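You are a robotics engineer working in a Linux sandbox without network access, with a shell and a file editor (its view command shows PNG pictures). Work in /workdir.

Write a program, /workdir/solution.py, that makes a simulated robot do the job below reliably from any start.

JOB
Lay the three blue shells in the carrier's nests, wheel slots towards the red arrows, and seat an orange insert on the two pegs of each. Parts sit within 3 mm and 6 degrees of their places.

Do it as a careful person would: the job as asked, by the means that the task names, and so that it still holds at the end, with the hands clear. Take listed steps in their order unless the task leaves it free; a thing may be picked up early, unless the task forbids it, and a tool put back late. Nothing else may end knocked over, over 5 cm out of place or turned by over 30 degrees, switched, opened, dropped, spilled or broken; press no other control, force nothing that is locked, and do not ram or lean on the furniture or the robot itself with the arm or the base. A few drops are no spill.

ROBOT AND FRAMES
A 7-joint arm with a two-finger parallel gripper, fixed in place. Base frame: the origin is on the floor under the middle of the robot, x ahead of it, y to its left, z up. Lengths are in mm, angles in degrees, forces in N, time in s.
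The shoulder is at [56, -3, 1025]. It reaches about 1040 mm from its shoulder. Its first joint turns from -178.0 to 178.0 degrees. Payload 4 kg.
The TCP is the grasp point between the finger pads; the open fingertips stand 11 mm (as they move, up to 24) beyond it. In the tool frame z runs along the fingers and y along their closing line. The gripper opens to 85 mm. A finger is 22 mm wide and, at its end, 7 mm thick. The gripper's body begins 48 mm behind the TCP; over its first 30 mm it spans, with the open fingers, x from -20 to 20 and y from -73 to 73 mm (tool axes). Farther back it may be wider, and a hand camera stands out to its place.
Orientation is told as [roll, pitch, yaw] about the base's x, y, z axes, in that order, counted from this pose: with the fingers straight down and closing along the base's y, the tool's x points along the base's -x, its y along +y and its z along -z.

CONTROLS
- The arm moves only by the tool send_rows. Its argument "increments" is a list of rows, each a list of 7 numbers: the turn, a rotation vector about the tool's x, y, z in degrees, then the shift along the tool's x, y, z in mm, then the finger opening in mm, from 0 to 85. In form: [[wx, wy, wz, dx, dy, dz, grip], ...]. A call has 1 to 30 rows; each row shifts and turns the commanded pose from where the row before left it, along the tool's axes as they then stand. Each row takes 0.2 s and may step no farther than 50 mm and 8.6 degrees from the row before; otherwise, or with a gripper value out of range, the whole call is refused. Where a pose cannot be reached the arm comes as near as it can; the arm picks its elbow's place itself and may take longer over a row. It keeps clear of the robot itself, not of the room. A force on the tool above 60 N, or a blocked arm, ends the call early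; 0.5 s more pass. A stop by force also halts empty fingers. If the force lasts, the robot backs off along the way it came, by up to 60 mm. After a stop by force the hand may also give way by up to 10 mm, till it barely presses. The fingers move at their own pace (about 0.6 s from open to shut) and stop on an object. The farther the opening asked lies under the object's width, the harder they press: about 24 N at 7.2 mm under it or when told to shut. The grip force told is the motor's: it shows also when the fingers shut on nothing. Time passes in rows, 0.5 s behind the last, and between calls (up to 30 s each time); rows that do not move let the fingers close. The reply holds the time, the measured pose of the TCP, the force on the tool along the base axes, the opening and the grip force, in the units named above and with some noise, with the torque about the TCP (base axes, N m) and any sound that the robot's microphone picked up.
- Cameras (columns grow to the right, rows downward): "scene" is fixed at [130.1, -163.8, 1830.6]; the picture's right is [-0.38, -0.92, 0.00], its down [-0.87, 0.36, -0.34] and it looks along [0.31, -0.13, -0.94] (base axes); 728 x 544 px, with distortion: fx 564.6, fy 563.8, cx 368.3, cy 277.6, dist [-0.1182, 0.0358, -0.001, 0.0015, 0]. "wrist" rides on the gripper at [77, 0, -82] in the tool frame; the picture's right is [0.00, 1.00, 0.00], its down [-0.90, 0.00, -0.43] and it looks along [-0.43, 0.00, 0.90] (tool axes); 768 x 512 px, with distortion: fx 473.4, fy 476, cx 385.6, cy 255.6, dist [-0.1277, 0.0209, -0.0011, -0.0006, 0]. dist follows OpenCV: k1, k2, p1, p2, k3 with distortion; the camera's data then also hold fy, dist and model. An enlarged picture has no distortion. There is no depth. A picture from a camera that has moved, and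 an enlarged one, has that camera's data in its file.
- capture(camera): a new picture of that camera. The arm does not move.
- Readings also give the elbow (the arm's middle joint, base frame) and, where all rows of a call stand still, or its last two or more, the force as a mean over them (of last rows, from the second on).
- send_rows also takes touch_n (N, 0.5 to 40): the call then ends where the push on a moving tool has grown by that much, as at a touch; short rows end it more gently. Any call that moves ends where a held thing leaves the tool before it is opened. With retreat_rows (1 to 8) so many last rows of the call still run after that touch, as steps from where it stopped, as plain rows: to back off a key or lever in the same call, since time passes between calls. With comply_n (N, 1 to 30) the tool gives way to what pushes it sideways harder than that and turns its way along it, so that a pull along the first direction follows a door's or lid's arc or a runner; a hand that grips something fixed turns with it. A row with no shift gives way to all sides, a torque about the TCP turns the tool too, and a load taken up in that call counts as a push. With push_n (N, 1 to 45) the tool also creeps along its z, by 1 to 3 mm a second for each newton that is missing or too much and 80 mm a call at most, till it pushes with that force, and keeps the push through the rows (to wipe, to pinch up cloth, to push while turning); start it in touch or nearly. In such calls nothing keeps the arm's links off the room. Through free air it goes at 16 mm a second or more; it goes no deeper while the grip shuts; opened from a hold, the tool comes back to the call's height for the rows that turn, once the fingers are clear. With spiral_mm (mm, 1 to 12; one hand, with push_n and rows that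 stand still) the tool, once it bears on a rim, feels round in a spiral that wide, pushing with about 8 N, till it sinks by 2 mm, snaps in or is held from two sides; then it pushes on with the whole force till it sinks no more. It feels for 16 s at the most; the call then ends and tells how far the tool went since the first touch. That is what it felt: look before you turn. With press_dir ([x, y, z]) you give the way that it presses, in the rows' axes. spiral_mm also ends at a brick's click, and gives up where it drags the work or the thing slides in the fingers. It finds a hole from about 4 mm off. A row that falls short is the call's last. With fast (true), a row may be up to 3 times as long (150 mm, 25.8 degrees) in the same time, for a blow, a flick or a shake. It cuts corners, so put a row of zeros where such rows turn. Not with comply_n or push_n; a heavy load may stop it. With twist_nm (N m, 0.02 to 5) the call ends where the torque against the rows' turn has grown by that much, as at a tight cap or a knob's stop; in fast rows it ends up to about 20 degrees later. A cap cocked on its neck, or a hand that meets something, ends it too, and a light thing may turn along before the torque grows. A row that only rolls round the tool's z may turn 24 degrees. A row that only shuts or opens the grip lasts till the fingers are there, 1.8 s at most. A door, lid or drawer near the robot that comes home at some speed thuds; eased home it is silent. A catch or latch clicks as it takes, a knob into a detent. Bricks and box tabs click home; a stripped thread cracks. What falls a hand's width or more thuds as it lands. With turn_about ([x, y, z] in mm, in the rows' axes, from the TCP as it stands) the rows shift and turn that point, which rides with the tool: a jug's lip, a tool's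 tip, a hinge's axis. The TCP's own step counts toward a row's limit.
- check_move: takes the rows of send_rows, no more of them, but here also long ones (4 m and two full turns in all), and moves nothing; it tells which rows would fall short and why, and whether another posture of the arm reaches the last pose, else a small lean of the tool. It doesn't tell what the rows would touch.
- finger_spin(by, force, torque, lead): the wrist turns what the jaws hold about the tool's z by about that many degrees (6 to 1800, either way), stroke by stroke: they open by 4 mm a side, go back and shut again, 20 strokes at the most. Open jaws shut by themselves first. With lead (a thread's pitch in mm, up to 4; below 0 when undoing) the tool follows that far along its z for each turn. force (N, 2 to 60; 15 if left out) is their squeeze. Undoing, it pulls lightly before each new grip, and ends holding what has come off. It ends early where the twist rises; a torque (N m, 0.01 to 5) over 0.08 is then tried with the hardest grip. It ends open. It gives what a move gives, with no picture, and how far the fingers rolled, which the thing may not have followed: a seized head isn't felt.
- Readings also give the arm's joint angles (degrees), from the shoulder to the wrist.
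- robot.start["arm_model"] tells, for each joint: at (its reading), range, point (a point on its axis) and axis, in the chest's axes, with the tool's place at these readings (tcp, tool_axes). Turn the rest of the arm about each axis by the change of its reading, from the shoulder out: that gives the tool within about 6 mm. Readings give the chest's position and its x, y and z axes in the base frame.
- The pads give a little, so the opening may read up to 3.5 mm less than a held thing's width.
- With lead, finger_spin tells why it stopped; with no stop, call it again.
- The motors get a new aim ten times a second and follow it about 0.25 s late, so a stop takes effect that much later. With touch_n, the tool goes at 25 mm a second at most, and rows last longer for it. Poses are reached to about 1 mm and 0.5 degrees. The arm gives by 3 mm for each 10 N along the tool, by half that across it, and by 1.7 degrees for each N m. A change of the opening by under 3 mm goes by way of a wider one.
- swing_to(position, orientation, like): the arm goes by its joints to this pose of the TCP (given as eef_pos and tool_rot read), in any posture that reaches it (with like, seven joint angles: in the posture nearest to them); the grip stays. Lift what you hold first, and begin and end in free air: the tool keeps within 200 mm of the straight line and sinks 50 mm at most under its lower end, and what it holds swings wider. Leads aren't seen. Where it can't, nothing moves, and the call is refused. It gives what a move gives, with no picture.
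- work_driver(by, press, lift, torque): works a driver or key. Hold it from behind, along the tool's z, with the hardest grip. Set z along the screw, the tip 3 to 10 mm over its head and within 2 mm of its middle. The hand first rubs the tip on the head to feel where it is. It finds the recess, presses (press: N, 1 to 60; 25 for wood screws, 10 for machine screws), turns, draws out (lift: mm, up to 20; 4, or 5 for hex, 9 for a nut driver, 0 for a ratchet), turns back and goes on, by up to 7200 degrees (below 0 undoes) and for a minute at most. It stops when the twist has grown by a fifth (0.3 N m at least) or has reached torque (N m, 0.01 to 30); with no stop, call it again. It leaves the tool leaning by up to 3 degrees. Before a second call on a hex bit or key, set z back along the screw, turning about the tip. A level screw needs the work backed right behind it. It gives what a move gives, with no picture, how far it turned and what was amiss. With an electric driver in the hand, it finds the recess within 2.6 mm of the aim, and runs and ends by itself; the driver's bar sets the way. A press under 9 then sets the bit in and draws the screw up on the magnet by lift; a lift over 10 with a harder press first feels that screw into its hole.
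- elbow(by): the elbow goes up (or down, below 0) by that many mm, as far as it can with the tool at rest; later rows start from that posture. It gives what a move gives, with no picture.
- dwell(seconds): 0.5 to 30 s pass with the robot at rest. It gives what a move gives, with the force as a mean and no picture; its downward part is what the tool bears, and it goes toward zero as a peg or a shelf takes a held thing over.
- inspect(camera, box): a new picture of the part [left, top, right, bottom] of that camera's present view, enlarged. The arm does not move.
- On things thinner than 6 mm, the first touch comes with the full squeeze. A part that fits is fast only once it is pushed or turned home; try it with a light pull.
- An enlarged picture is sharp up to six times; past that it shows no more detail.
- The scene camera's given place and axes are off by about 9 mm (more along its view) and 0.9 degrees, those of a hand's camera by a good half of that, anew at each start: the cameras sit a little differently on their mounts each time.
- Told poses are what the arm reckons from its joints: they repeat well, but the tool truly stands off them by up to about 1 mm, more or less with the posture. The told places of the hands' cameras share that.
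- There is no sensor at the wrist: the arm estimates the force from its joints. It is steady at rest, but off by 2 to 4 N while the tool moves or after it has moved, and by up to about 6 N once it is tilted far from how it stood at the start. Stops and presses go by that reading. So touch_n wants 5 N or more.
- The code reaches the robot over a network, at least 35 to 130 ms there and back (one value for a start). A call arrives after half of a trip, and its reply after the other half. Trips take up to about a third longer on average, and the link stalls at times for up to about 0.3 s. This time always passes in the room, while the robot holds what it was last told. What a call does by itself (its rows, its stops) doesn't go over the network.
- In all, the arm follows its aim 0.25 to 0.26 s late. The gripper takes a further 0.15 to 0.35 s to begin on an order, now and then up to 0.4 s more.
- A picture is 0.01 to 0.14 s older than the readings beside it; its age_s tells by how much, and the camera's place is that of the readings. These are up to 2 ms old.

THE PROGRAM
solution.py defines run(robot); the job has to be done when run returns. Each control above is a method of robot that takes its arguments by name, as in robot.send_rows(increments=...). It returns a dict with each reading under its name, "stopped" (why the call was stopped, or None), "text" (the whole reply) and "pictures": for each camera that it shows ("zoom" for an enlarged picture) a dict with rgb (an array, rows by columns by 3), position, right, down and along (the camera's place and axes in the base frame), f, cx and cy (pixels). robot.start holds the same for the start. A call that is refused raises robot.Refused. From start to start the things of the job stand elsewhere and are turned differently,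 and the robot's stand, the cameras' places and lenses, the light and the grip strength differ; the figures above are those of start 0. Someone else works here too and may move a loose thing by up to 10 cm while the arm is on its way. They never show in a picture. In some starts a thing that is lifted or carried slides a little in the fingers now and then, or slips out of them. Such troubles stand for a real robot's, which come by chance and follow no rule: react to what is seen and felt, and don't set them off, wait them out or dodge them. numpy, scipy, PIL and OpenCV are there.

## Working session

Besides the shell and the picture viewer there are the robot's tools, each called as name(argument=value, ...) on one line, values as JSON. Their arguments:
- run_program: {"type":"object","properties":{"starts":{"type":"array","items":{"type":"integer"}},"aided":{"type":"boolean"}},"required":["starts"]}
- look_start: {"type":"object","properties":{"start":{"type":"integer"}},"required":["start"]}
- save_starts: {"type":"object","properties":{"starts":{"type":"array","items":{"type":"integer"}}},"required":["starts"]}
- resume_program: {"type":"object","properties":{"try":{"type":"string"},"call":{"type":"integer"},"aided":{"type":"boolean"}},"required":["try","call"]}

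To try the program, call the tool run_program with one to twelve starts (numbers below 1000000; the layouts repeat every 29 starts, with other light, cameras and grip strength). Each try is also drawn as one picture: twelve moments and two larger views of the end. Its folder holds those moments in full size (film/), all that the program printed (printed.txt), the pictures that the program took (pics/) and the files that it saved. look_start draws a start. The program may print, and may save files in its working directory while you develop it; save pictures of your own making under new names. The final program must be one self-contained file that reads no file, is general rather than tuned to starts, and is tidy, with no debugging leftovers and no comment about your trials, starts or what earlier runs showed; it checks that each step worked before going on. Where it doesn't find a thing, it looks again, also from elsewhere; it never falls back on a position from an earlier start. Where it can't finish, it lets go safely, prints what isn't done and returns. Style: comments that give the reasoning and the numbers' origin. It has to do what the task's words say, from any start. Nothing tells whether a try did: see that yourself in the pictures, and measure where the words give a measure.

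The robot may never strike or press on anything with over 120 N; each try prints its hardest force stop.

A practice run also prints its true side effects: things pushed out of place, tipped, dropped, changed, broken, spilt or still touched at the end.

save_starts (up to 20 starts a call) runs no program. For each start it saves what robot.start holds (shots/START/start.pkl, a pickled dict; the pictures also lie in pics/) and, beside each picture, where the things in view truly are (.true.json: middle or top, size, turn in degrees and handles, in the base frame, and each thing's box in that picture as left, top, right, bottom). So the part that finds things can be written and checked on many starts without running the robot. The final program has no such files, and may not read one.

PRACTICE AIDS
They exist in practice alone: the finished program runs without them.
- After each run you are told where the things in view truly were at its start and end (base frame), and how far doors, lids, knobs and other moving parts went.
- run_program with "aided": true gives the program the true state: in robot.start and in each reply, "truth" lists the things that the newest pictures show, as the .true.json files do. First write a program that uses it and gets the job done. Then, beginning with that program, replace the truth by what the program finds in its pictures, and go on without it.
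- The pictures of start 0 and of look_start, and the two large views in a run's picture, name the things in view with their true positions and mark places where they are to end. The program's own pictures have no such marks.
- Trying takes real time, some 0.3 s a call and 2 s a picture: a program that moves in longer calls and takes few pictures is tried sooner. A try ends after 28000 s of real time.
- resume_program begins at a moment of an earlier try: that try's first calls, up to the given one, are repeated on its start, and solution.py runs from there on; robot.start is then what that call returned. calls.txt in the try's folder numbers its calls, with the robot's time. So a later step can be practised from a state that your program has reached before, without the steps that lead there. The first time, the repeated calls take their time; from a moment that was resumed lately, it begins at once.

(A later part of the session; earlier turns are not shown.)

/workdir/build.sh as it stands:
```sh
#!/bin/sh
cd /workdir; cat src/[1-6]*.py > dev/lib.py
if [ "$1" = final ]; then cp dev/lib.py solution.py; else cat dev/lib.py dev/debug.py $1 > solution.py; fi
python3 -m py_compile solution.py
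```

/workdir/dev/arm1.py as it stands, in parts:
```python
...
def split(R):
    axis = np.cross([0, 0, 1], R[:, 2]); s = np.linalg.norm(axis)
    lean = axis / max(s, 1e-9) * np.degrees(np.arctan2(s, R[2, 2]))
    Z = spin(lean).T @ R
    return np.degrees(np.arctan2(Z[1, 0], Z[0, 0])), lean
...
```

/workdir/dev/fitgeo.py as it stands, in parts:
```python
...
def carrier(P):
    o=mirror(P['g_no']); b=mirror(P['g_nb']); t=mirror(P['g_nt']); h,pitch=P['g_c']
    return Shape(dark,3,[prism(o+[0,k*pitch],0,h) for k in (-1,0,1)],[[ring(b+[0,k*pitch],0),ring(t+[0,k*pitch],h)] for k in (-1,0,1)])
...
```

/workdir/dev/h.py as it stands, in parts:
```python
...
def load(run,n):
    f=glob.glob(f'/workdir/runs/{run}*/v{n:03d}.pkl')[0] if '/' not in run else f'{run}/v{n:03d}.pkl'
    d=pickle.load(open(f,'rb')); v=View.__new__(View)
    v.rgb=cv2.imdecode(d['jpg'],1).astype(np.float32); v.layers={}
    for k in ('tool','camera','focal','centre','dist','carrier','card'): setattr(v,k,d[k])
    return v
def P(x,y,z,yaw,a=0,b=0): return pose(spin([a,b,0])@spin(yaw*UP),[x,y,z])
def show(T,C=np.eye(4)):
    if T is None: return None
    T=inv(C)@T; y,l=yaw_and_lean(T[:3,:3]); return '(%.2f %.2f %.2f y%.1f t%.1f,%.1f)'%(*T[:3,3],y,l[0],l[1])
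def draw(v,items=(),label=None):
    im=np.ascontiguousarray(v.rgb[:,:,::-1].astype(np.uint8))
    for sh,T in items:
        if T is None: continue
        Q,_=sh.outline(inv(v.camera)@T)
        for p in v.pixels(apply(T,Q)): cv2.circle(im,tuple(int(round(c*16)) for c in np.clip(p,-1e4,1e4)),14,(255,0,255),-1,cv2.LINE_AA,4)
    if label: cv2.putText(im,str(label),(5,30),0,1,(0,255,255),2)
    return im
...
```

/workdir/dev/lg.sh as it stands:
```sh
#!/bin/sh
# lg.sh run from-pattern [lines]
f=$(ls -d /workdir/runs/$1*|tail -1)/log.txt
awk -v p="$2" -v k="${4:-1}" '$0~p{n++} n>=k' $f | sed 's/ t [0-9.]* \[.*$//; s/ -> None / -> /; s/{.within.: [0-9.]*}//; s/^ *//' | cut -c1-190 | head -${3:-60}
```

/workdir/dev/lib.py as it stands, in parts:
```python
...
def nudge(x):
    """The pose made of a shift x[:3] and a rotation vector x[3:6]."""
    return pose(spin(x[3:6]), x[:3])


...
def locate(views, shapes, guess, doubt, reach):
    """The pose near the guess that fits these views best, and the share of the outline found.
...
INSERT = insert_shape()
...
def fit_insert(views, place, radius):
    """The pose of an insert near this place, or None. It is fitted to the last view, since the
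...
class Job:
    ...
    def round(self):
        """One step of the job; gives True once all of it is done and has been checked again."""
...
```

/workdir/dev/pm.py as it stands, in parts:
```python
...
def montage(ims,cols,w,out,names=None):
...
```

run_program(starts=[68,69,70])

```text
start 68: the program ran to its end; ended at 492 s after 312 calls; force stops 0; side effects: none; picture: runs/020_start68/film.png
truly, at the start (base frame, mm): blue mouse shell middle [591.0, -391.0, 774.0], turned 83.0 degrees; orange button insert middle [488.0, 160.0, 780.0], turned -88.0 degrees; blue mouse shell middle [459.0, -488.0, 774.0], turned 97.0 degrees; orange button insert middle [563.0, 149.0, 779.0], turned -93.0 degrees; blue mouse shell middle [638.0, -567.0, 774.0], turned -104.0 degrees; orange button insert middle [612.0, 160.0, 780.0], turned -89.0 degrees
truly, at the end (base frame, mm): blue mouse shell middle [555.0, 26.0, 786.0], turned 0.0 degrees; orange button insert middle [555.0, -174.0, 776.0], turned -1.0 degrees; blue mouse shell middle [555.0, -75.0, 786.0], turned 0.0 degrees; orange button insert middle [554.0, 26.0, 776.0], turned 0.0 degrees; blue mouse shell middle [555.0, -174.0, 786.0], turned 0.0 degrees; orange button insert middle [555.0, -75.0, 776.0], turned 0.0 degrees; shell carrier middle [555.0, -75.0, 769.0], turned -90.0 degrees; leaflet middle [723.0, -64.0, 902.0], turned -90.0 degrees; scorched mouse shell middle [730.0, 250.0, 774.0], turned 62.0 degrees; new scroll wheel middle [556.0, 370.0, 781.0], turned -90.0 degrees; mouse shell middle [918.0, -11.0, 793.0], turned 107.0 degrees; mouse shell middle [948.0, -58.0, 808.0], turned 105.0 degrees; mouse shell middle [945.0, 119.0, 777.0], turned 25.0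 degrees
Done: three shells lie in the nests, each with an insert seated on its pegs.

start 69: the program ran to its end; ended at 557 s after 351 calls; force stops 0; side effects: none; picture: runs/020_start69/film.png
truly, at the start (base frame, mm): blue mouse shell middle [380.0, -327.0, 774.0], turned -169.0 degrees; orange button insert middle [388.0, 210.0, 780.0], turned -88.0 degrees; blue mouse shell middle [532.0, -401.0, 774.0], turned 66.0 degrees; orange button insert middle [463.0, 198.0, 779.0], turned -94.0 degrees; blue mouse shell middle [458.0, -575.0, 774.0], turned 121.0 degrees; orange button insert middle [512.0, 210.0, 780.0], turned -89.0 degrees
truly, at the end (base frame, mm): blue mouse shell middle [455.0, 76.0, 786.0], turned 0.0 degrees; orange button insert middle [455.0, -124.0, 776.0], turned 0.0 degrees; blue mouse shell middle [455.0, -124.0, 786.0], turned 0.0 degrees; orange button insert middle [455.0, -24.0, 776.0], turned 0.0 degrees; blue mouse shell middle [455.0, -24.0, 786.0], turned 0.0 degrees; orange button insert middle [455.0, 76.0, 776.0], turned 0.0 degrees; shell carrier middle [455.0, -25.0, 769.0], turned -90.0 degrees; leaflet middle [627.0, 0.0, 902.0], turned -90.0 degrees; scorched mouse shell middle [630.0, 300.0, 774.0], turned 62.0 degrees; new scroll wheel middle [456.0, 420.0, 781.0], turned -90.0 degrees; mouse shell middle [845.0, 168.0, 777.0], turned 25.0 degrees
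Setback: the arm was stopped: stopped in row 16: the held thing left the tool; the commanded pose is now the measured one
Setback: the held insert is not where it was
Done: three shells lie in the nests, each with an insert seated on its pegs.

start 70: the program ran to its end; ended at 469 s after 313 calls; force stops 0; side effects: none; picture: runs/020_start70/film.png
truly, at the start (base frame, mm): blue mouse shell middle [457.0, -421.0, 774.0], turned -10.0 degrees; orange button insert middle [438.0, 60.0, 780.0], turned -88.0 degrees; blue mouse shell middle [517.0, -540.0, 774.0], turned -7.0 degrees; orange button insert middle [500.0, 60.0, 780.0], turned -93.0 degrees; blue mouse shell middle [506.0, -702.0, 774.0], turned 13.0 degrees; orange button insert middle [562.0, 60.0, 780.0], turned -89.0 degrees; leaflet middle [677.0, -150.0, 902.0], turned -90.0 degrees; scorched mouse shell middle [680.0, 150.0, 774.0], turned 62.0 degrees; shell carrier middle [505.0, -175.0, 769.0], turned -90.0 degrees; new scroll wheel middle [506.0, 270.0, 781.0], turned -90.0 degrees; cracked scroll wheel middle [520.0, 407.0, 796.0], turned -90.0 degrees
truly, at the end (base frame, mm): blue mouse shell middle [505.0, -74.0, 786.0], turned 0.0 degrees; orange button insert middle [504.0, -274.0, 776.0], turned -1.0 degrees; blue mouse shell middle [505.0, -174.0, 786.0], turned 0.0 degrees; orange button insert middle [505.0, -74.0, 776.0], turned 0.0 degrees; blue mouse shell middle [504.0, -274.0, 786.0], turned 0.0 degrees; orange button insert middle [505.0, -174.0, 776.0], turned 1.0 degrees; shell carrier middle [505.0, -175.0, 769.0], turned -90.0 degrees; leaflet middle [677.0, -150.0, 902.0], turned -90.0 degrees; scorched mouse shell middle [680.0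, 150.0, 774.0], turned 62.0 degrees; new scroll wheel middle [506.0, 270.0, 781.0], turned -90.0 degrees
Done: three shells lie in the nests, each with an insert seated on its pegs.
```

```bash
cd /workdir && grep -c '>> turn_over' runs/020*/log.txt; ./build.sh
```

```text
runs/020_start68/log.txt:2
runs/020_start69/log.txt:2
runs/020_start70/log.txt:2
```

run_program(starts=[61,63,66,67,74,75,76,77,78])

```text
start 61: the program ran to its end; ended at 368 s after 249 calls; force stops 0; side effects: none; picture: runs/021_start61/film.png
truly, at the start (base frame, mm): blue mouse shell middle [464.0, -366.0, 774.0], turned -170.0 degrees; orange button insert middle [438.0, 110.0, 780.0], turned -88.0 degrees; blue mouse shell middle [567.0, -495.0, 774.0], turned -25.0 degrees; orange button insert middle [489.0, 99.0, 779.0], turned -97.0 degrees; blue mouse shell middle [544.0, -666.0, 774.0], turned 138.0 degrees; orange button insert middle [562.0, 110.0, 780.0], turned -89.0 degrees
truly, at the end (base frame, mm): blue mouse shell middle [505.0, -24.0, 786.0], turned 0.0 degrees; orange button insert middle [505.0, -24.0, 776.0], turned 1.0 degrees; blue mouse shell middle [505.0, -124.0, 786.0], turned 0.0 degrees; orange button insert middle [505.0, -124.0, 776.0], turned 0.0 degrees; blue mouse shell middle [505.0, -226.0, 786.0], turned 0.0 degrees; orange button insert middle [504.0, -226.0, 776.0], turned 0.0 degrees; shell carrier middle [505.0, -125.0, 769.0], turned -90.0 degrees; leaflet middle [677.0, -100.0, 902.0], turned -90.0 degrees; scorched mouse shell middle [680.0, 200.0, 774.0], turned 62.0 degrees; new scroll wheel middle [506.0, 320.0, 781.0], turned -90.0 degrees; mouse shell middle [868.0, -61.0, 793.0], turned 107.0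 degrees; mouse shell middle [898.0, -109.0, 808.0], turned 105.0 degrees; mouse shell middle [895.0, 68.0, 777.0], turned 25.0 degrees
Done: three shells lie in the nests, each with an insert seated on its pegs.

start 63: the program ran to its end; ended at 818 s after 547 calls; force stops 0; side effects: none; picture: runs/021_start63/film.png
truly, at the start (base frame, mm): blue mouse shell middle [433.0, -305.0, 774.0], turned 2.0 degrees; orange button insert middle [388.0, 160.0, 780.0], turned -88.0 degrees; blue mouse shell middle [420.0, -417.0, 774.0], turned -3.0 degrees; orange button insert middle [443.0, 149.0, 779.0], turned -102.0 degrees; blue mouse shell middle [416.0, -584.0, 774.0], turned 78.0 degrees; orange button insert middle [512.0, 160.0, 780.0], turned -89.0 degrees
truly, at the end (base frame, mm): blue mouse shell middle [454.0, 26.0, 786.0], turned 0.0 degrees; orange button insert middle [454.0, 26.0, 776.0], turned 0.0 degrees; blue mouse shell middle [455.0, -175.0, 786.0], turned 0.0 degrees; orange button insert middle [414.0, 262.0, 774.0], turned -96.0 degrees; blue mouse shell middle [454.0, -76.0, 786.0], turned 0.0 degrees; orange button insert middle [344.0, 205.0, 776.0], turned 130.0 degrees; scorched mouse shell middle [630.0, 250.0, 774.0], turned 62.0 degrees; shell carrier middle [455.0, -75.0, 769.0], turned -90.0 degrees; leaflet middle [627.0, -50.0, 902.0], turned -90.0 degrees
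Setback: the arm was stopped: stopped in row 12: the held thing left the tool; the commanded pose is now the measured one
Setback: the arm was stopped: stopped in row 9: the held thing left the tool; the commanded pose is now the measured one
Setback: the arm was stopped: stopped in row 7: the held thing left the tool; the commanded pose is now the measured one
Setback: the insert did not go onto the pegs
Setback: the insert is not where it was
Setback: the held insert is not where it was
Setback: the arm was stopped: stopped in row 30: the held thing left the tool; the commanded pose is now the measured one
Setback: the held insert is not where it was
Setback: the arm was stopped: stopped in row 12: the held thing left the tool; the commanded pose is now the measured one
Setback: the fingers did not close on the part as they should
Setback: the insert is not where it was
Setback: the insert is not where it was
Setback: the insert is not where it was
Setback: the insert is not where it was
Setback: the insert is not where it was
Setback: the insert is not where it was
Setback: the insert is not where it was
Setback: the insert is not where it was
Setback: the insert is not where it was
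Setback: the insert is not where it was
Setback: the insert is not where it was
Setback: the insert is not where it was
Setback: the insert is not where it was
Not done: 0 of the shells are not known to lie in their nests, and 2 of the inserts are not known to be seated.

start 66: the program ran to its end; ended at 343 s after 246 calls; force stops 0; side effects: none; picture: runs/021_start66/film.png
truly, at the start (base frame, mm): blue mouse shell middle [513.0, -322.0, 774.0], turned -13.0 degrees; orange button insert middle [488.0, 160.0, 780.0], turned -88.0 degrees; blue mouse shell middle [594.0, -463.0, 774.0], turned 35.0 degrees; orange button insert middle [552.0, 150.0, 780.0], turned -92.0 degrees; blue mouse shell middle [599.0, -637.0, 774.0], turned 72.0 degrees; orange button insert middle [612.0, 160.0, 780.0], turned -89.0 degrees
truly, at the end (base frame, mm): blue mouse shell middle [554.0, 26.0, 786.0], turned 0.0 degrees; orange button insert middle [554.0, 25.0, 776.0], turned 0.0 degrees; blue mouse shell middle [555.0, -74.0, 786.0], turned 0.0 degrees; orange button insert middle [555.0, -74.0, 776.0], turned 0.0 degrees; blue mouse shell middle [555.0, -174.0, 786.0], turned 0.0 degrees; orange button insert middle [555.0, -174.0, 776.0], turned 0.0 degrees; shell carrier middle [555.0, -75.0, 769.0], turned -90.0 degrees; leaflet middle [727.0, -50.0, 902.0], turned -90.0 degrees; scorched mouse shell middle [730.0, 250.0, 774.0], turned 62.0 degrees; mouse shell middle [918.0, -11.0, 793.0], turned 107.0 degrees; mouse shell middle [948.0, -58.0, 808.0], turned 105.0 degrees; mouse shell middle [945.0, 119.0, 777.0], turned 25.0 degrees
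Done: three shells lie in the nests, each with an insert seated on its pegs.

start 67: the program ran to its end; ended at 313 s after 226 calls; force stops 0; side effects: none; picture: runs/021_start67/film.png
truly, at the start (base frame, mm): blue mouse shell middle [441.0, -340.0, 774.0], turned -7.0 degrees; orange button insert middle [388.0, 110.0, 780.0], turned -88.0 degrees; blue mouse shell middle [486.0, -460.0, 774.0], turned 12.0 degrees; orange button insert middle [446.0, 96.0, 778.0], turned -92.0 degrees; blue mouse shell middle [415.0, -619.0, 774.0], turned 64.0 degrees; orange button insert middle [512.0, 117.0, 780.0], turned -90.0 degrees; shell carrier middle [455.0, -125.0, 769.0], turned -90.0 degrees
truly, at the end (base frame, mm): blue mouse shell middle [455.0, -24.0, 786.0], turned 0.0 degrees; orange button insert middle [455.0, -24.0, 776.0], turned 1.0 degrees; blue mouse shell middle [455.0, -124.0, 786.0], turned 1.0 degrees; orange button insert middle [455.0, -125.0, 776.0], turned 1.0 degrees; blue mouse shell middle [455.0, -224.0, 786.0], turned 0.0 degrees; orange button insert middle [455.0, -224.0, 776.0], turned 0.0 degrees; shell carrier middle [455.0, -125.0, 769.0], turned -90.0 degrees; leaflet middle [627.0, -100.0, 902.0], turned -90.0 degrees; scorched mouse shell middle [630.0, 200.0, 774.0], turned 62.0 degrees; new scroll wheel middle [456.0, 320.0, 781.0], turned -90.0 degrees; mouse shell middle [818.0, -61.0, 793.0], turned 107.0 degrees; mouse shell middle [848.0, -108.0, 808.0], turned 105.0 degrees; mouse shell middle [845.0, 69.0, 777.0], turned 25.0 degrees
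Done: three shells lie in the nests, each with an insert seated on its pegs.

start 74: the program ran to its end; ended at 292 s after 215 calls; force stops 0; side effects: none; picture: runs/021_start74/film.png
truly, at the start (base frame, mm): blue mouse shell middle [485.0, -305.0, 774.0], turned -4.0 degrees; orange button insert middle [488.0, 160.0, 780.0], turned -88.0 degrees; blue mouse shell middle [545.0, -418.0, 774.0], turned -2.0 degrees; orange button insert middle [550.0, 160.0, 780.0], turned -93.0 degrees; blue mouse shell middle [551.0, -608.0, 774.0], turned 34.0 degrees; orange button insert middle [612.0, 160.0, 780.0], turned -89.0 degrees
truly, at the end (base frame, mm): blue mouse shell middle [555.0, 26.0, 786.0], turned 0.0 degrees; orange button insert middle [555.0, 26.0, 776.0], turned 1.0 degrees; blue mouse shell middle [554.0, -74.0, 786.0], turned 0.0 degrees; orange button insert middle [554.0, -75.0, 776.0], turned 1.0 degrees; blue mouse shell middle [555.0, -175.0, 786.0], turned 0.0 degrees; orange button insert middle [555.0, -175.0, 776.0], turned 0.0 degrees; shell carrier middle [555.0, -75.0, 769.0], turned -90.0 degrees; leaflet middle [727.0, -50.0, 902.0], turned -90.0 degrees; scorched mouse shell middle [730.0, 250.0, 774.0], turned 62.0 degrees
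Setback: the shell is not where it was
Done: three shells lie in the nests, each with an insert seated on its pegs.

start 75: the program ran to its end; ended at 480 s after 328 calls; force stops 0; side effects: none; picture: runs/021_start75/film.png
truly, at the start (base frame, mm): blue mouse shell middle [443.0, -345.0, 774.0], turned -10.0 degrees; orange button insert middle [438.0, 110.0, 780.0], turned -88.0 degrees; blue mouse shell middle [484.0, -461.0, 774.0], turned -4.0 degrees; orange button insert middle [500.0, 110.0, 780.0], turned -93.0 degrees; blue mouse shell middle [441.0, -631.0, 774.0], turned 111.0 degrees; orange button insert middle [562.0, 110.0, 780.0], turned -89.0 degrees
truly, at the end (base frame, mm): blue mouse shell middle [505.0, -24.0, 786.0], turned 0.0 degrees; orange button insert middle [505.0, -25.0, 776.0], turned 0.0 degrees; blue mouse shell middle [505.0, -124.0, 786.0], turned 0.0 degrees; orange button insert middle [505.0, -124.0, 776.0], turned 0.0 degrees; blue mouse shell middle [505.0, -224.0, 786.0], turned 0.0 degrees; orange button insert middle [505.0, -224.0, 776.0], turned -1.0 degrees; shell carrier middle [505.0, -125.0, 769.0], turned -90.0 degrees; leaflet middle [677.0, -100.0, 902.0], turned -90.0 degrees; scorched mouse shell middle [680.0, 200.0, 774.0], turned 62.0 degrees; new scroll wheel middle [506.0, 320.0, 781.0], turned -90.0 degrees; mouse shell middle [861.0, -56.0, 774.0], turned 91.0 degrees; mouse shell middle [895.0, 69.0, 777.0], turned 25.0 degrees
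Setback: the arm was stopped: stopped in row 15: the held thing left the tool; the commanded pose is now the measured one
Setback: the held insert is not where it was
Setback: the insert did not go onto the pegs
Done: three shells lie in the nests, each with an insert seated on its pegs.

start 76: the program ran to its end; ended at 309 s after 234 calls; force stops 0; side effects: none; picture: runs/021_start76/film.png
truly, at the start (base frame, mm): blue mouse shell middle [273.0, -553.0, 774.0], turned -46.0 degrees; orange button insert middle [564.0, -197.0, 780.0], turned -133.0 degrees; blue mouse shell middle [184.0, -619.0, 774.0], turned -49.0 degrees; orange button insert middle [608.0, -240.0, 780.0], turned -138.0 degrees; blue mouse shell middle [60.0, -740.0, 774.0], turned 112.0 degrees; orange button insert middle [652.0, -284.0, 780.0], turned -134.0 degrees
truly, at the end (base frame, mm): blue mouse shell middle [516.0, -338.0, 786.0], turned -44.0 degrees; orange button insert middle [516.0, -338.0, 776.0], turned -44.0 degrees; blue mouse shell middle [446.0, -409.0, 786.0], turned -45.0 degrees; orange button insert middle [446.0, -409.0, 776.0], turned -45.0 degrees; blue mouse shell middle [375.0, -480.0, 786.0], turned -45.0 degrees; orange button insert middle [376.0, -480.0, 776.0], turned -45.0 degrees; shell carrier middle [445.0, -410.0, 769.0], turned -135.0 degrees; leaflet middle [585.0, -514.0, 902.0], turned -135.0 degrees; scorched mouse shell middle [799.0, -304.0, 774.0], turned 17.0 degrees; new scroll wheel middle [761.0, -96.0, 781.0], turned -135.0 degrees; mouse shell middle [735.0, -676.0, 808.0], turned 60.0 degrees; mouse shell middle [858.0, -549.0, 777.0], turned -20.0 degrees
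Done: three shells lie in the nests, each with an insert seated on its pegs.

start 77: the program ran to its end; ended at 320 s after 228 calls; force stops 0; side effects: none; picture: runs/021_start77/film.png
truly, at the start (base frame, mm): blue mouse shell middle [510.0, -304.0, 774.0], turned -9.0 degrees; orange button insert middle [488.0, 160.0, 780.0], turned -88.0 degrees; blue mouse shell middle [588.0, -485.0, 774.0], turned 65.0 degrees; orange button insert middle [563.0, 146.0, 778.0], turned -95.0 degrees; blue mouse shell middle [445.0, -578.0, 774.0], turned 77.0 degrees; orange button insert middle [612.0, 160.0, 780.0], turned -89.0 degrees; shell carrier middle [555.0, -75.0, 769.0], turned -90.0 degrees; leaflet middle [727.0, -50.0, 902.0], turned -90.0 degrees
truly, at the end (base frame, mm): blue mouse shell middle [555.0, 26.0, 786.0], turned 0.0 degrees; orange button insert middle [554.0, 26.0, 776.0], turned 0.0 degrees; blue mouse shell middle [555.0, -74.0, 786.0], turned 0.0 degrees; orange button insert middle [555.0, -74.0, 776.0], turned 0.0 degrees; blue mouse shell middle [555.0, -174.0, 786.0], turned 0.0 degrees; orange button insert middle [555.0, -174.0, 776.0], turned -1.0 degrees; shell carrier middle [555.0, -75.0, 769.0], turned -90.0 degrees; leaflet middle [727.0, -50.0, 902.0], turned -90.0 degrees; new scroll wheel middle [556.0, 370.0, 781.0], turned -90.0 degrees; mouse shell middle [918.0, -11.0, 793.0], turned 107.0 degrees; mouse shell middle [948.0, -58.0, 808.0], turned 105.0 degrees; mouse shell middle [945.0, 119.0, 777.0], turned 25.0 degrees
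Done: three shells lie in the nests, each with an insert seated on its pegs.

start 78: the program ran to its end; ended at 436 s after 304 calls; force stops 0; side effects: none; picture: runs/021_start78/film.png
truly, at the start (base frame, mm): blue mouse shell middle [190.0, -467.0, 774.0], turned -51.0 degrees; orange button insert middle [494.0, -126.0, 780.0], turned -133.0 degrees; blue mouse shell middle [102.0, -547.0, 774.0], turned 135.0 degrees; orange button insert middle [526.0, -174.0, 779.0], turned -144.0 degrees; blue mouse shell middle [37.0, -712.0, 774.0], turned 111.0 degrees; orange button insert middle [581.0, -214.0, 780.0], turned -134.0 degrees; shell carrier middle [375.0, -339.0, 769.0], turned -135.0 degrees; leaflet middle [514.0, -443.0, 902.0], turned -135.0 degrees
truly, at the end (base frame, mm): blue mouse shell middle [446.0, -268.0, 786.0], turned -45.0 degrees; orange button insert middle [446.0, -268.0, 776.0], turned -45.0 degrees; blue mouse shell middle [375.0, -339.0, 786.0], turned -45.0 degrees; orange button insert middle [375.0, -339.0, 776.0], turned -45.0 degrees; blue mouse shell middle [304.0, -409.0, 786.0], turned -45.0 degrees; orange button insert middle [304.0, -410.0, 776.0], turned -45.0 degrees; shell carrier middle [375.0, -339.0, 769.0], turned -135.0 degrees; leaflet middle [514.0, -443.0, 902.0], turned -135.0 degrees; scorched mouse shell middle [728.0, -234.0, 774.0], turned 17.0 degrees; mouse shell middle [578.0, -567.0, 782.0], turned 17.0 degrees; new scroll wheel middle [690.0, -26.0, 781.0], turned -135.0 degrees; mouse shell middle [675.0, -542.0, 774.0], turned 46.0 degrees; mouse shell middle [676.0, -551.0, 793.0], turned 62.0 degrees; mouse shell middle [664.0, -606.0, 808.0], turned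 60.0 degrees
Setback: the arm was stopped: stopped in row 5: the held thing left the tool; the commanded pose is now the measured one
Setback: the held insert is not where it was
Setback: the held insert is not where it was
Done: three shells lie in the nests, each with an insert seated on its pegs.
```

```bash
cd /workdir; dev/lg.sh 021_start63 '>> insert_round' 700 1 | grep '^>> [ltsp]\|^!!\|^grip 0\|^fit_insert .v[0-9]* v\|^locate.*INSERT\|push\|PEGS' | grep -v ' 0.00\]$\|2\.[0-9] y.*0.99\]\|take' | sed 's/\[v[0-9]* \(v[0-9]*\)\] \[.*\] 15/\1/; s/\[INSERT\] (.*) -> \[/ /; s/ op / /; s/ F \[.*//; s/the commanded.*//' | cut -c1-125 | head -72
```

```text
fit_insert v46 -> (-65.5 234.6 6.5 y-88.1 t-0.4,-0.0)
grip 0  -> 28.00 (-65.7 234.9 28.4 y92.0 t-0.5,0.1) 28.0
>> seat  (-454.7 76.4 -749.4 y179.7 t-0.1,-0.1) 100.00
locate [v47] [PEGS] (0.4 100.0 0.8 y0.0 t0.0,0.3) -> [(0.5 99.9 0.8 y-0.0 t0.0,0.3) 1.00]
locate [v48]  (-24.6 100.1 36.7 y0.4 t-0.4,1.0) 0.88]
locate [v49]  (0.2 100.1 14.1 y0.0 t-4.4,-0.0) 0.90]
locate [v50]  (0.4 99.9 5.6 y0.1 t-4.5,0.3) 0.89]
fit_insert v55 -> (-10.3 223.9 5.8 y-101.1 t19.9,-0.7)
>> lay_flat  (-10.3 223.9 5.8 y-101.1 t19.9,-0.7) [[13 0 0] 90] (-9.7 327.8 -12.0 y-101.1 t0.0,0.0)
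locate [v56]  (-10.7 224.2 5.1 y-100.9 t20.6,0.1) 1.00]
grip 0  -> 28.00 (-13.1 211.1 20.4 y-101.2 t-0.2,0.0) 28.0
>> put_down   (-12.1 315.8 11.8 y-101.1 t0.0,0.0) 37.62
fit_insert v59 -> (-9.0 329.5 -11.8 y-102.2 t-0.3,0.2)
grip 0  -> 28.00 (-8.1 330.5 12.6 y77.5 t0.1,-0.0) 28.0
>> seat  (-455.5 77.2 -746.8 y179.4 t0.2,0.4) 0.00
!! move the arm was stopped: stopped in row 7: the held thing left the tool; 
grip 0  -> 0.00 (-109.8 227.2 45.6 y109.3 t0.2,-0.0) 0.0
fit_insert v68 -> (-105.4 324.5 -11.9 y-95.6 t-0.2,0.1)
grip 0  -> 28.00 (-104.4 325.5 12.5 y84.4 t-0.5,0.2) 28.0
>> seat  (-455.5 77.5 -746.8 y179.7 t-0.1,-0.3) 0.00
locate [v69] [PEGS] (-0.2 0.1 0.7 y-0.2 t-0.0,0.3) -> [(-0.1 -0.1 0.7 y-0.2 t-0.0,0.3) 1.00]
locate [v70]  (-24.7 2.0 39.5 y-0.1 t11.2,-0.2) 0.90]
locate [v71]  (0.3 -0.3 12.1 y-0.2 t7.6,-0.0) 0.90]
locate [v72]  (-0.1 1.0 6.8 y-0.3 t7.7,0.4) 0.88]
push {'push_n': 10} (-0.6 1.4 27.8 y179.8 t-3.9,0.8) [-1.1, 1.7, 9.1] None []
locate [v73]  (-0.0 0.5 6.3 y-0.3 t7.7,0.3) 0.89]
locate [v74]  (-0.3 -0.1 12.7 y-0.2 t7.0,0.1) 0.89]
locate [v75]  (0.3 0.2 6.5 y-0.2 t7.4,-0.3) 0.89]
push {'push_n': 10, 'spiral_mm': 2} (0.2 0.8 27.9 y-179.2 t-3.9,0.1) [0.3, 4.2, 8.3] None ['the tool went since the first tou
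locate [v76]  (1.0 -0.0 6.4 y0.8 t7.8,-0.1) 0.89]
locate [v77]  (-0.2 -0.1 12.1 y-0.3 t7.7,-0.0) 0.89]
locate [v78]  (-0.3 -0.3 6.6 y-0.4 t7.4,0.5) 0.90]
push {'push_n': 10, 'spiral_mm': 2} (-1.1 0.0 27.8 y178.9 t-4.1,0.4) [2.4, 3.0, 5.1] None ['the tool went since the first tou
locate [v79]  (-0.4 -0.9 6.3 y-1.0 t7.6,-0.2) 0.89]
!! seat the insert did not go onto the pegs
grip 0  -> 28.00 (-1.2 0.1 27.8 y178.9 t-4.1,0.5) 28.0
>> put_down   (-41.2 327.1 9.8 y84.4 t0.0,0.0) 37.80
fit_insert v88 -> None
!! handle_insert the insert is not where it was
fit_insert v91 -> (58.0 234.5 6.1 y-89.0 t0.4,-0.1)
grip 0  -> 28.00 (58.1 234.4 28.0 y-88.9 t0.3,-0.1) 28.0
>> seat  (-454.6 76.7 -749.4 y-0.2 t0.0,-0.0) 0.00
locate [v92] [PEGS] (-0.5 -1.0 0.8 y-0.6 t-0.3,0.3) -> [(-0.4 -1.6 0.8 y-0.5 t-0.3,0.3) 1.00]
locate [v93]  (20.5 -0.3 41.3 y-0.8 t29.1,0.6) 0.32]
!! seat the held insert is not where it was
grip 0  -> 28.00 (24.9 -0.2 59.3 y-0.5 t-0.2,-0.2) 28.0
>> put_down   (58.8 330.3 9.8 y-89.0 t0.0,0.0) 37.80
!! move the arm was stopped: stopped in row 30: the held thing left the tool; 
grip 0  -> 0.00 (-36.3 250.2 75.8 y-154.5 t-0.1,-0.3) 0.0
fit_insert v102 -> (-8.9 210.4 0.7 y161.1 t17.4,0.1)
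>> lay_flat  (-8.9 210.4 0.7 y161.1 t17.4,0.1) [[0 -6 0] 0] (12.2 329.8 -12.0 y161.1 t0.0,0.0)
locate [v103]  (-8.9 210.4 0.9 y161.2 t17.0,0.4) 0.98]
grip 0  -> 56.00 (-6.4 216.3 16.9 y-109.1 t0.1,-0.0) 56.0
>> put_down   (14.1 335.2 8.0 y-108.9 t0.0,0.0) 65.01
fit_insert v106 -> (11.8 329.4 -12.0 y162.0 t-0.2,0.1)
grip 0  -> 28.00 (12.5 329.5 12.2 y-17.9 t0.1,-0.1) 28.0
>> seat  (-455.1 76.4 -747.0 y179.8 t-0.3,0.1) 0.00
locate [v107] [PEGS] (-0.5 -0.9 0.8 y-0.5 t-0.3,0.4) -> [(-0.3 -1.2 0.8 y-0.5 t-0.3,0.4) 1.00]
locate [v108]  (-34.0 -0.7 27.0 y7.1 t1.3,11.7) 0.31]
!! seat the held insert is not where it was
grip 0  -> 28.00 (-26.0 -0.3 60.7 y179.7 t-0.4,0.5) 28.0
>> put_down   (59.9 380.8 9.8 y-18.0 t0.0,0.0) 37.80
fit_insert v117 -> (64.8 379.1 -12.2 y162.1 t-0.2,0.1)
grip 0  -> 28.00 (65.0 379.0 12.5 y-17.9 t0.1,-0.1) 28.0
>> seat  (-454.7 76.8 -746.6 y179.7 t-0.3,0.1) 0.00
!! move the arm was stopped: stopped in row 12: the held thing left the tool; 
grip 0  -> 0.00 (-109.0 212.3 46.1 y-89.5 t-0.2,0.4) 0.0
fit_insert v126 -> (-105.1 275.0 -6.6 y129.9 t0.2,-19.6)
>> lay_flat  (-105.1 275.0 -6.6 y129.9 t0.2,-19.6) [[13 0 0] 90] (-105.1 350.3 -12.0 y129.9 t0.0,0.0)
locate [v127]  (-105.0 274.8 -7.0 y129.7 t-0.4,-18.9) 0.93]
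grip 0  -> 4.00 (-113.8 285.1 12.8 y-50.3 t-0.1,0.1) 4.0
fit_insert v131 -> None
```

```bash
cd /workdir/dev && python3 - <<'E'
from h import *
montage([draw(load('021_start63',n),label=n) for n in (70,88,93,108,127,129,130,131,134)],3,560,'/tmp/a.png')
E
cd ..; grep 'fit_insert\|handle_insert' runs/021_start63/log.txt | awk '/v87|v88|v13[0-4]/' | cut -c1-140
```

```text
    fit_insert [v87] [412.2, 259.2, 774.3] 27.65 -> (-38.9 336.3 0.5 y54.3 t8.0,-52.9)
>> handle_insert  (-38.9 336.3 0.5 y54.3 t8.0,-52.9) v87 v86
    fit_insert [v87 v88] [414.2, 261.9, 771.7] 15 -> None
    fit_insert [v130] [412.2, 259.2, 774.3] 27.65 -> (-38.7 336.9 -0.1 y54.1 t8.0,-52.9)
>> handle_insert  (-38.7 336.9 -0.1 y54.1 t8.0,-52.9) v130 v128
    fit_insert [v130 v131] [414.4, 262.5, 771.2] 15 -> None
    fit_insert [v133] [342.0, 206.2, 774.3] 27.65 -> None
    fit_insert [v134] [624.6, 282.5, 774.3] 29.37 -> None
>> handle_insert  (-38.3 336.8 -0.7 y54.2 t8.0,-53.0) v135 v132
```

View /tmp/a.png

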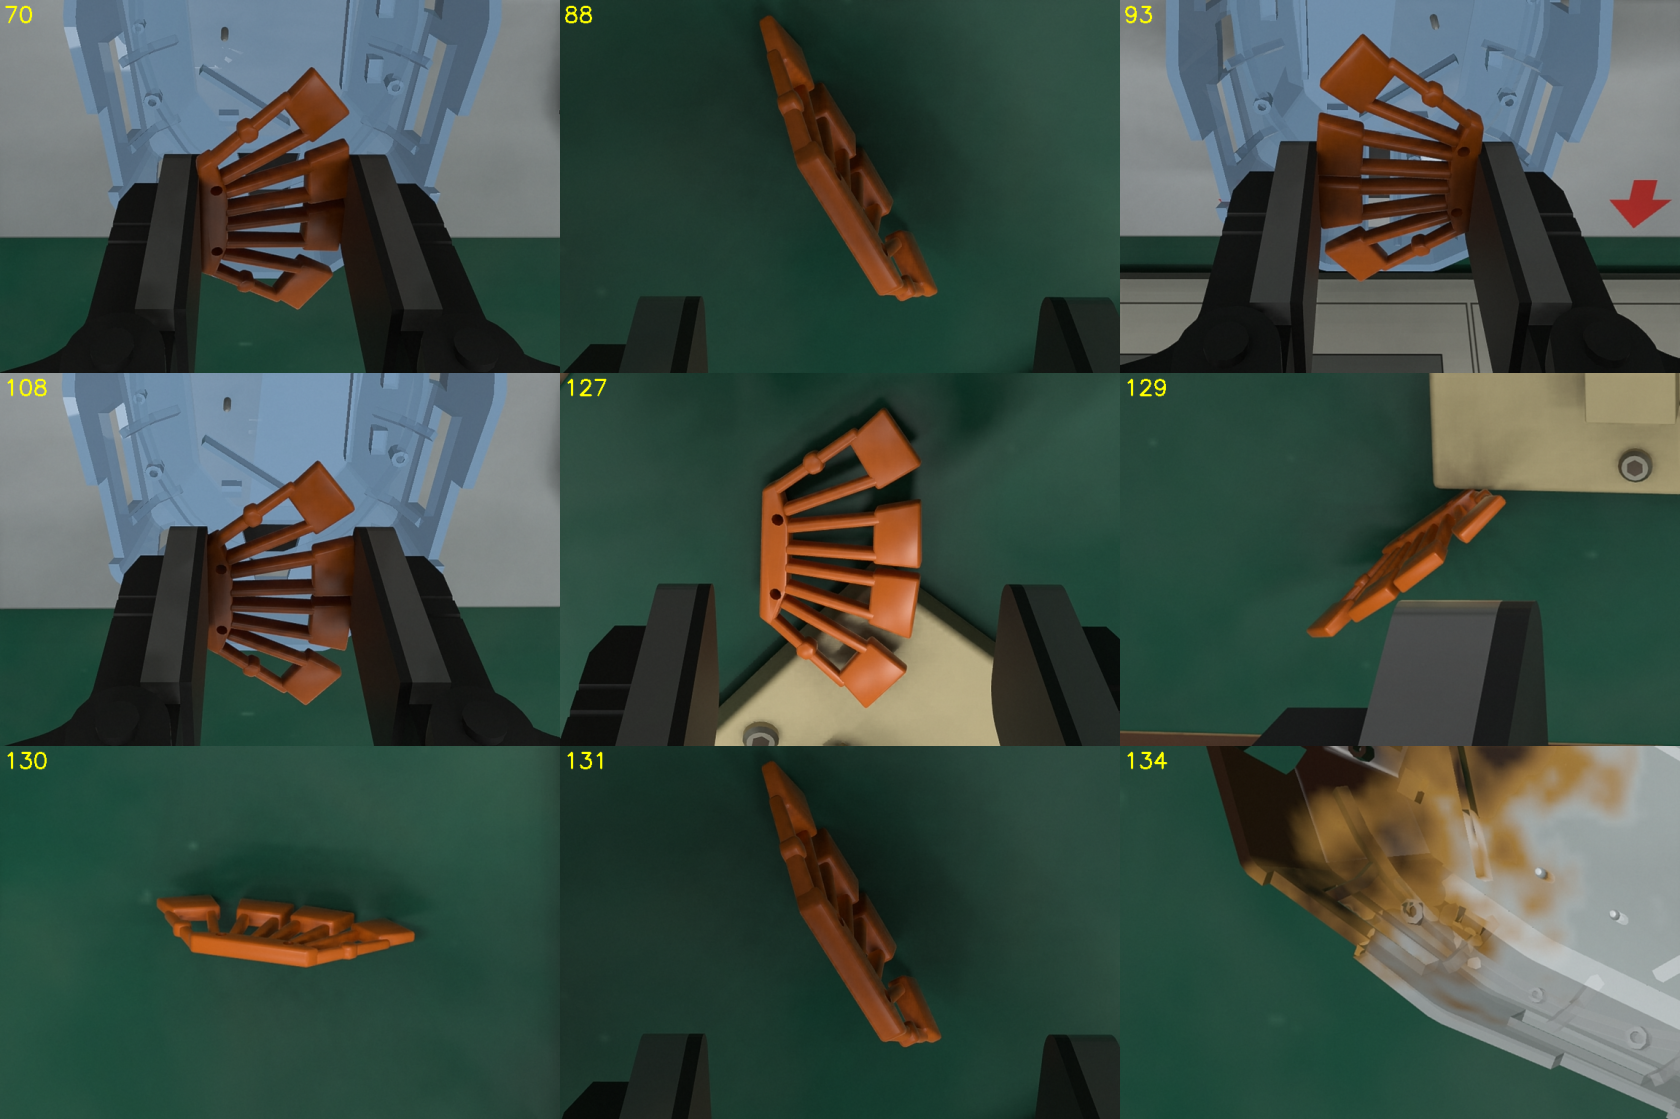

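```bash
cd /workdir && grep -A12 'did not go onto' runs/021_start63/log.txt | grep -o '^ *[a-z]* \|op [0-9.]* F [^]]*]' | paste -sd' ' | tr -s ' ' | cut -c1-420; grep -B22 'did not go onto' runs/021_start75/log.txt | grep 'INSERT\|PEGS' | sed 's/.*-> //' | paste -sd' '; cd dev; cat > t9.py <<'E'
from h import *
for f in sorted(glob.glob('/workdir/runs/0[12][0-9]*/log.txt')):
    L=open(f).read().split('\n')
    for i,l in enumerate(L):
        if l.startswith('!! seat the held insert'):
            m=re.search(r'\[v(\d+)\] \[INSERT\] \((.*?)\)',L[i-1]); v=load(os.path.dirname(f),int(m[1]))
            G=v.carrier@P(*[float(q) for q in re.findall(r'-?[\d.]+',m[2])])
            best=None
            for dx in (-8,-4,0,4,8):
              for dz in (-4,0,4):
                for p in (-15,0,15):
                    T,h=locate([v],[INSERT],G@nudge([dx,0,dz,0,p,0]),[3,1,3,10,10,3],2)
                    if best is None or h>best[0]: best=(h,T)
            T2=fit_insert([v],G[:3,3],15)
            print(f[14:25],m[1],show(best[1],G),round(best[0],2),'| search',show(T2,G))
E
python3 t9.py
```

```text
 grip op 28.0 F [2.0, 3.1, 5.5] move op 28.0 F [-0.6, 0.7, -1.6] move op 28.0 F [0.1, 0.0, -0.2] move op 28.0 F [0.0, -0.2, 0.3] feel op 4.0 F [0.4, -0.6, 1.0] grip op 38.1 F [0.7, -0.3, 0.4] grip op 38.1 F [0.7, 0.0, 0.4] move op 38.1 F [0.6, -0.2, -1.5] move op 38.1 F [0.0, -0.4, 0.8]
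[(-25.0 1.4 39.1 y1.0 t8.6,-2.2) 0.88] [(0.1 0.3 12.1 y-0.1 t4.3,-0.0) 0.90] [(-0.4 0.2 7.7 y-0.2 t4.3,0.2) 0.91] [(0.1 0.2 6.8 y-0.1 t4.3,-0.0) 0.90] [(-0.2 0.2 12.2 y-0.1 t4.2,0.4) 0.91] [(-0.4 0.5 7.9 y-0.2 t4.5,0.2) 0.90] [(-0.2 0.1 7.2 y-0.8 t4.4,-0.5) 0.88] [(0.2 -0.7 12.5 y-0.3 t4.5,0.6) 0.88] [(0.3 0.1 7.7 y0.3 t4.6,-0.1) 0.89] [(0.7 0.0 7.1 y-0.7 t4.7,-0.2) 0.88]
016_start60 76 (-3.95 0.35 -0.62 y0.1 t-0.2,-0.3) 0.92 | search (-3.92 0.35 -0.65 y0.1 t-0.2,-0.3)
016_start61 54 (-8.41 -0.04 -1.36 y-0.7 t-0.1,2.5) 0.89 | search (-8.42 -0.04 -1.38 y-0.7 t-0.1,2.5)
020_start69 79 (-5.09 -0.98 1.01 y0.2 t1.5,1.9) 0.88 | search (-5.09 -0.98 1.00 y0.2 t1.5,1.9)
021_start63 93 (-5.12 -0.02 -0.43 y0.4 t-0.0,4.1) 0.93 | search (-5.14 -0.02 -0.39 y0.4 t-0.0,4.1)
021_start63 108 (-5.63 -0.52 0.27 y0.3 t-1.6,3.8) 0.9 | search (-5.62 -0.52 0.29 y0.3 t-1.6,3.8)
021_start75 55 (-6.47 -0.18 -0.34 y0.0 t0.5,4.5) 0.88 | search (-6.45 -0.18 -0.32 y0.0 t0.5,4.5)
021_start78 57 (-8.58 -1.34 1.76 y0.3 t0.2,6.7) 0.9 | search (-8.57 -1.34 1.77 y0.3 t0.2,6.7)
021_start78 68 (-4.12 1.75 0.28 y0.1 t-1.0,2.3) 0.89 | search (-4.18 1.76 0.21 y0.1 t-1.0,2.4)
```

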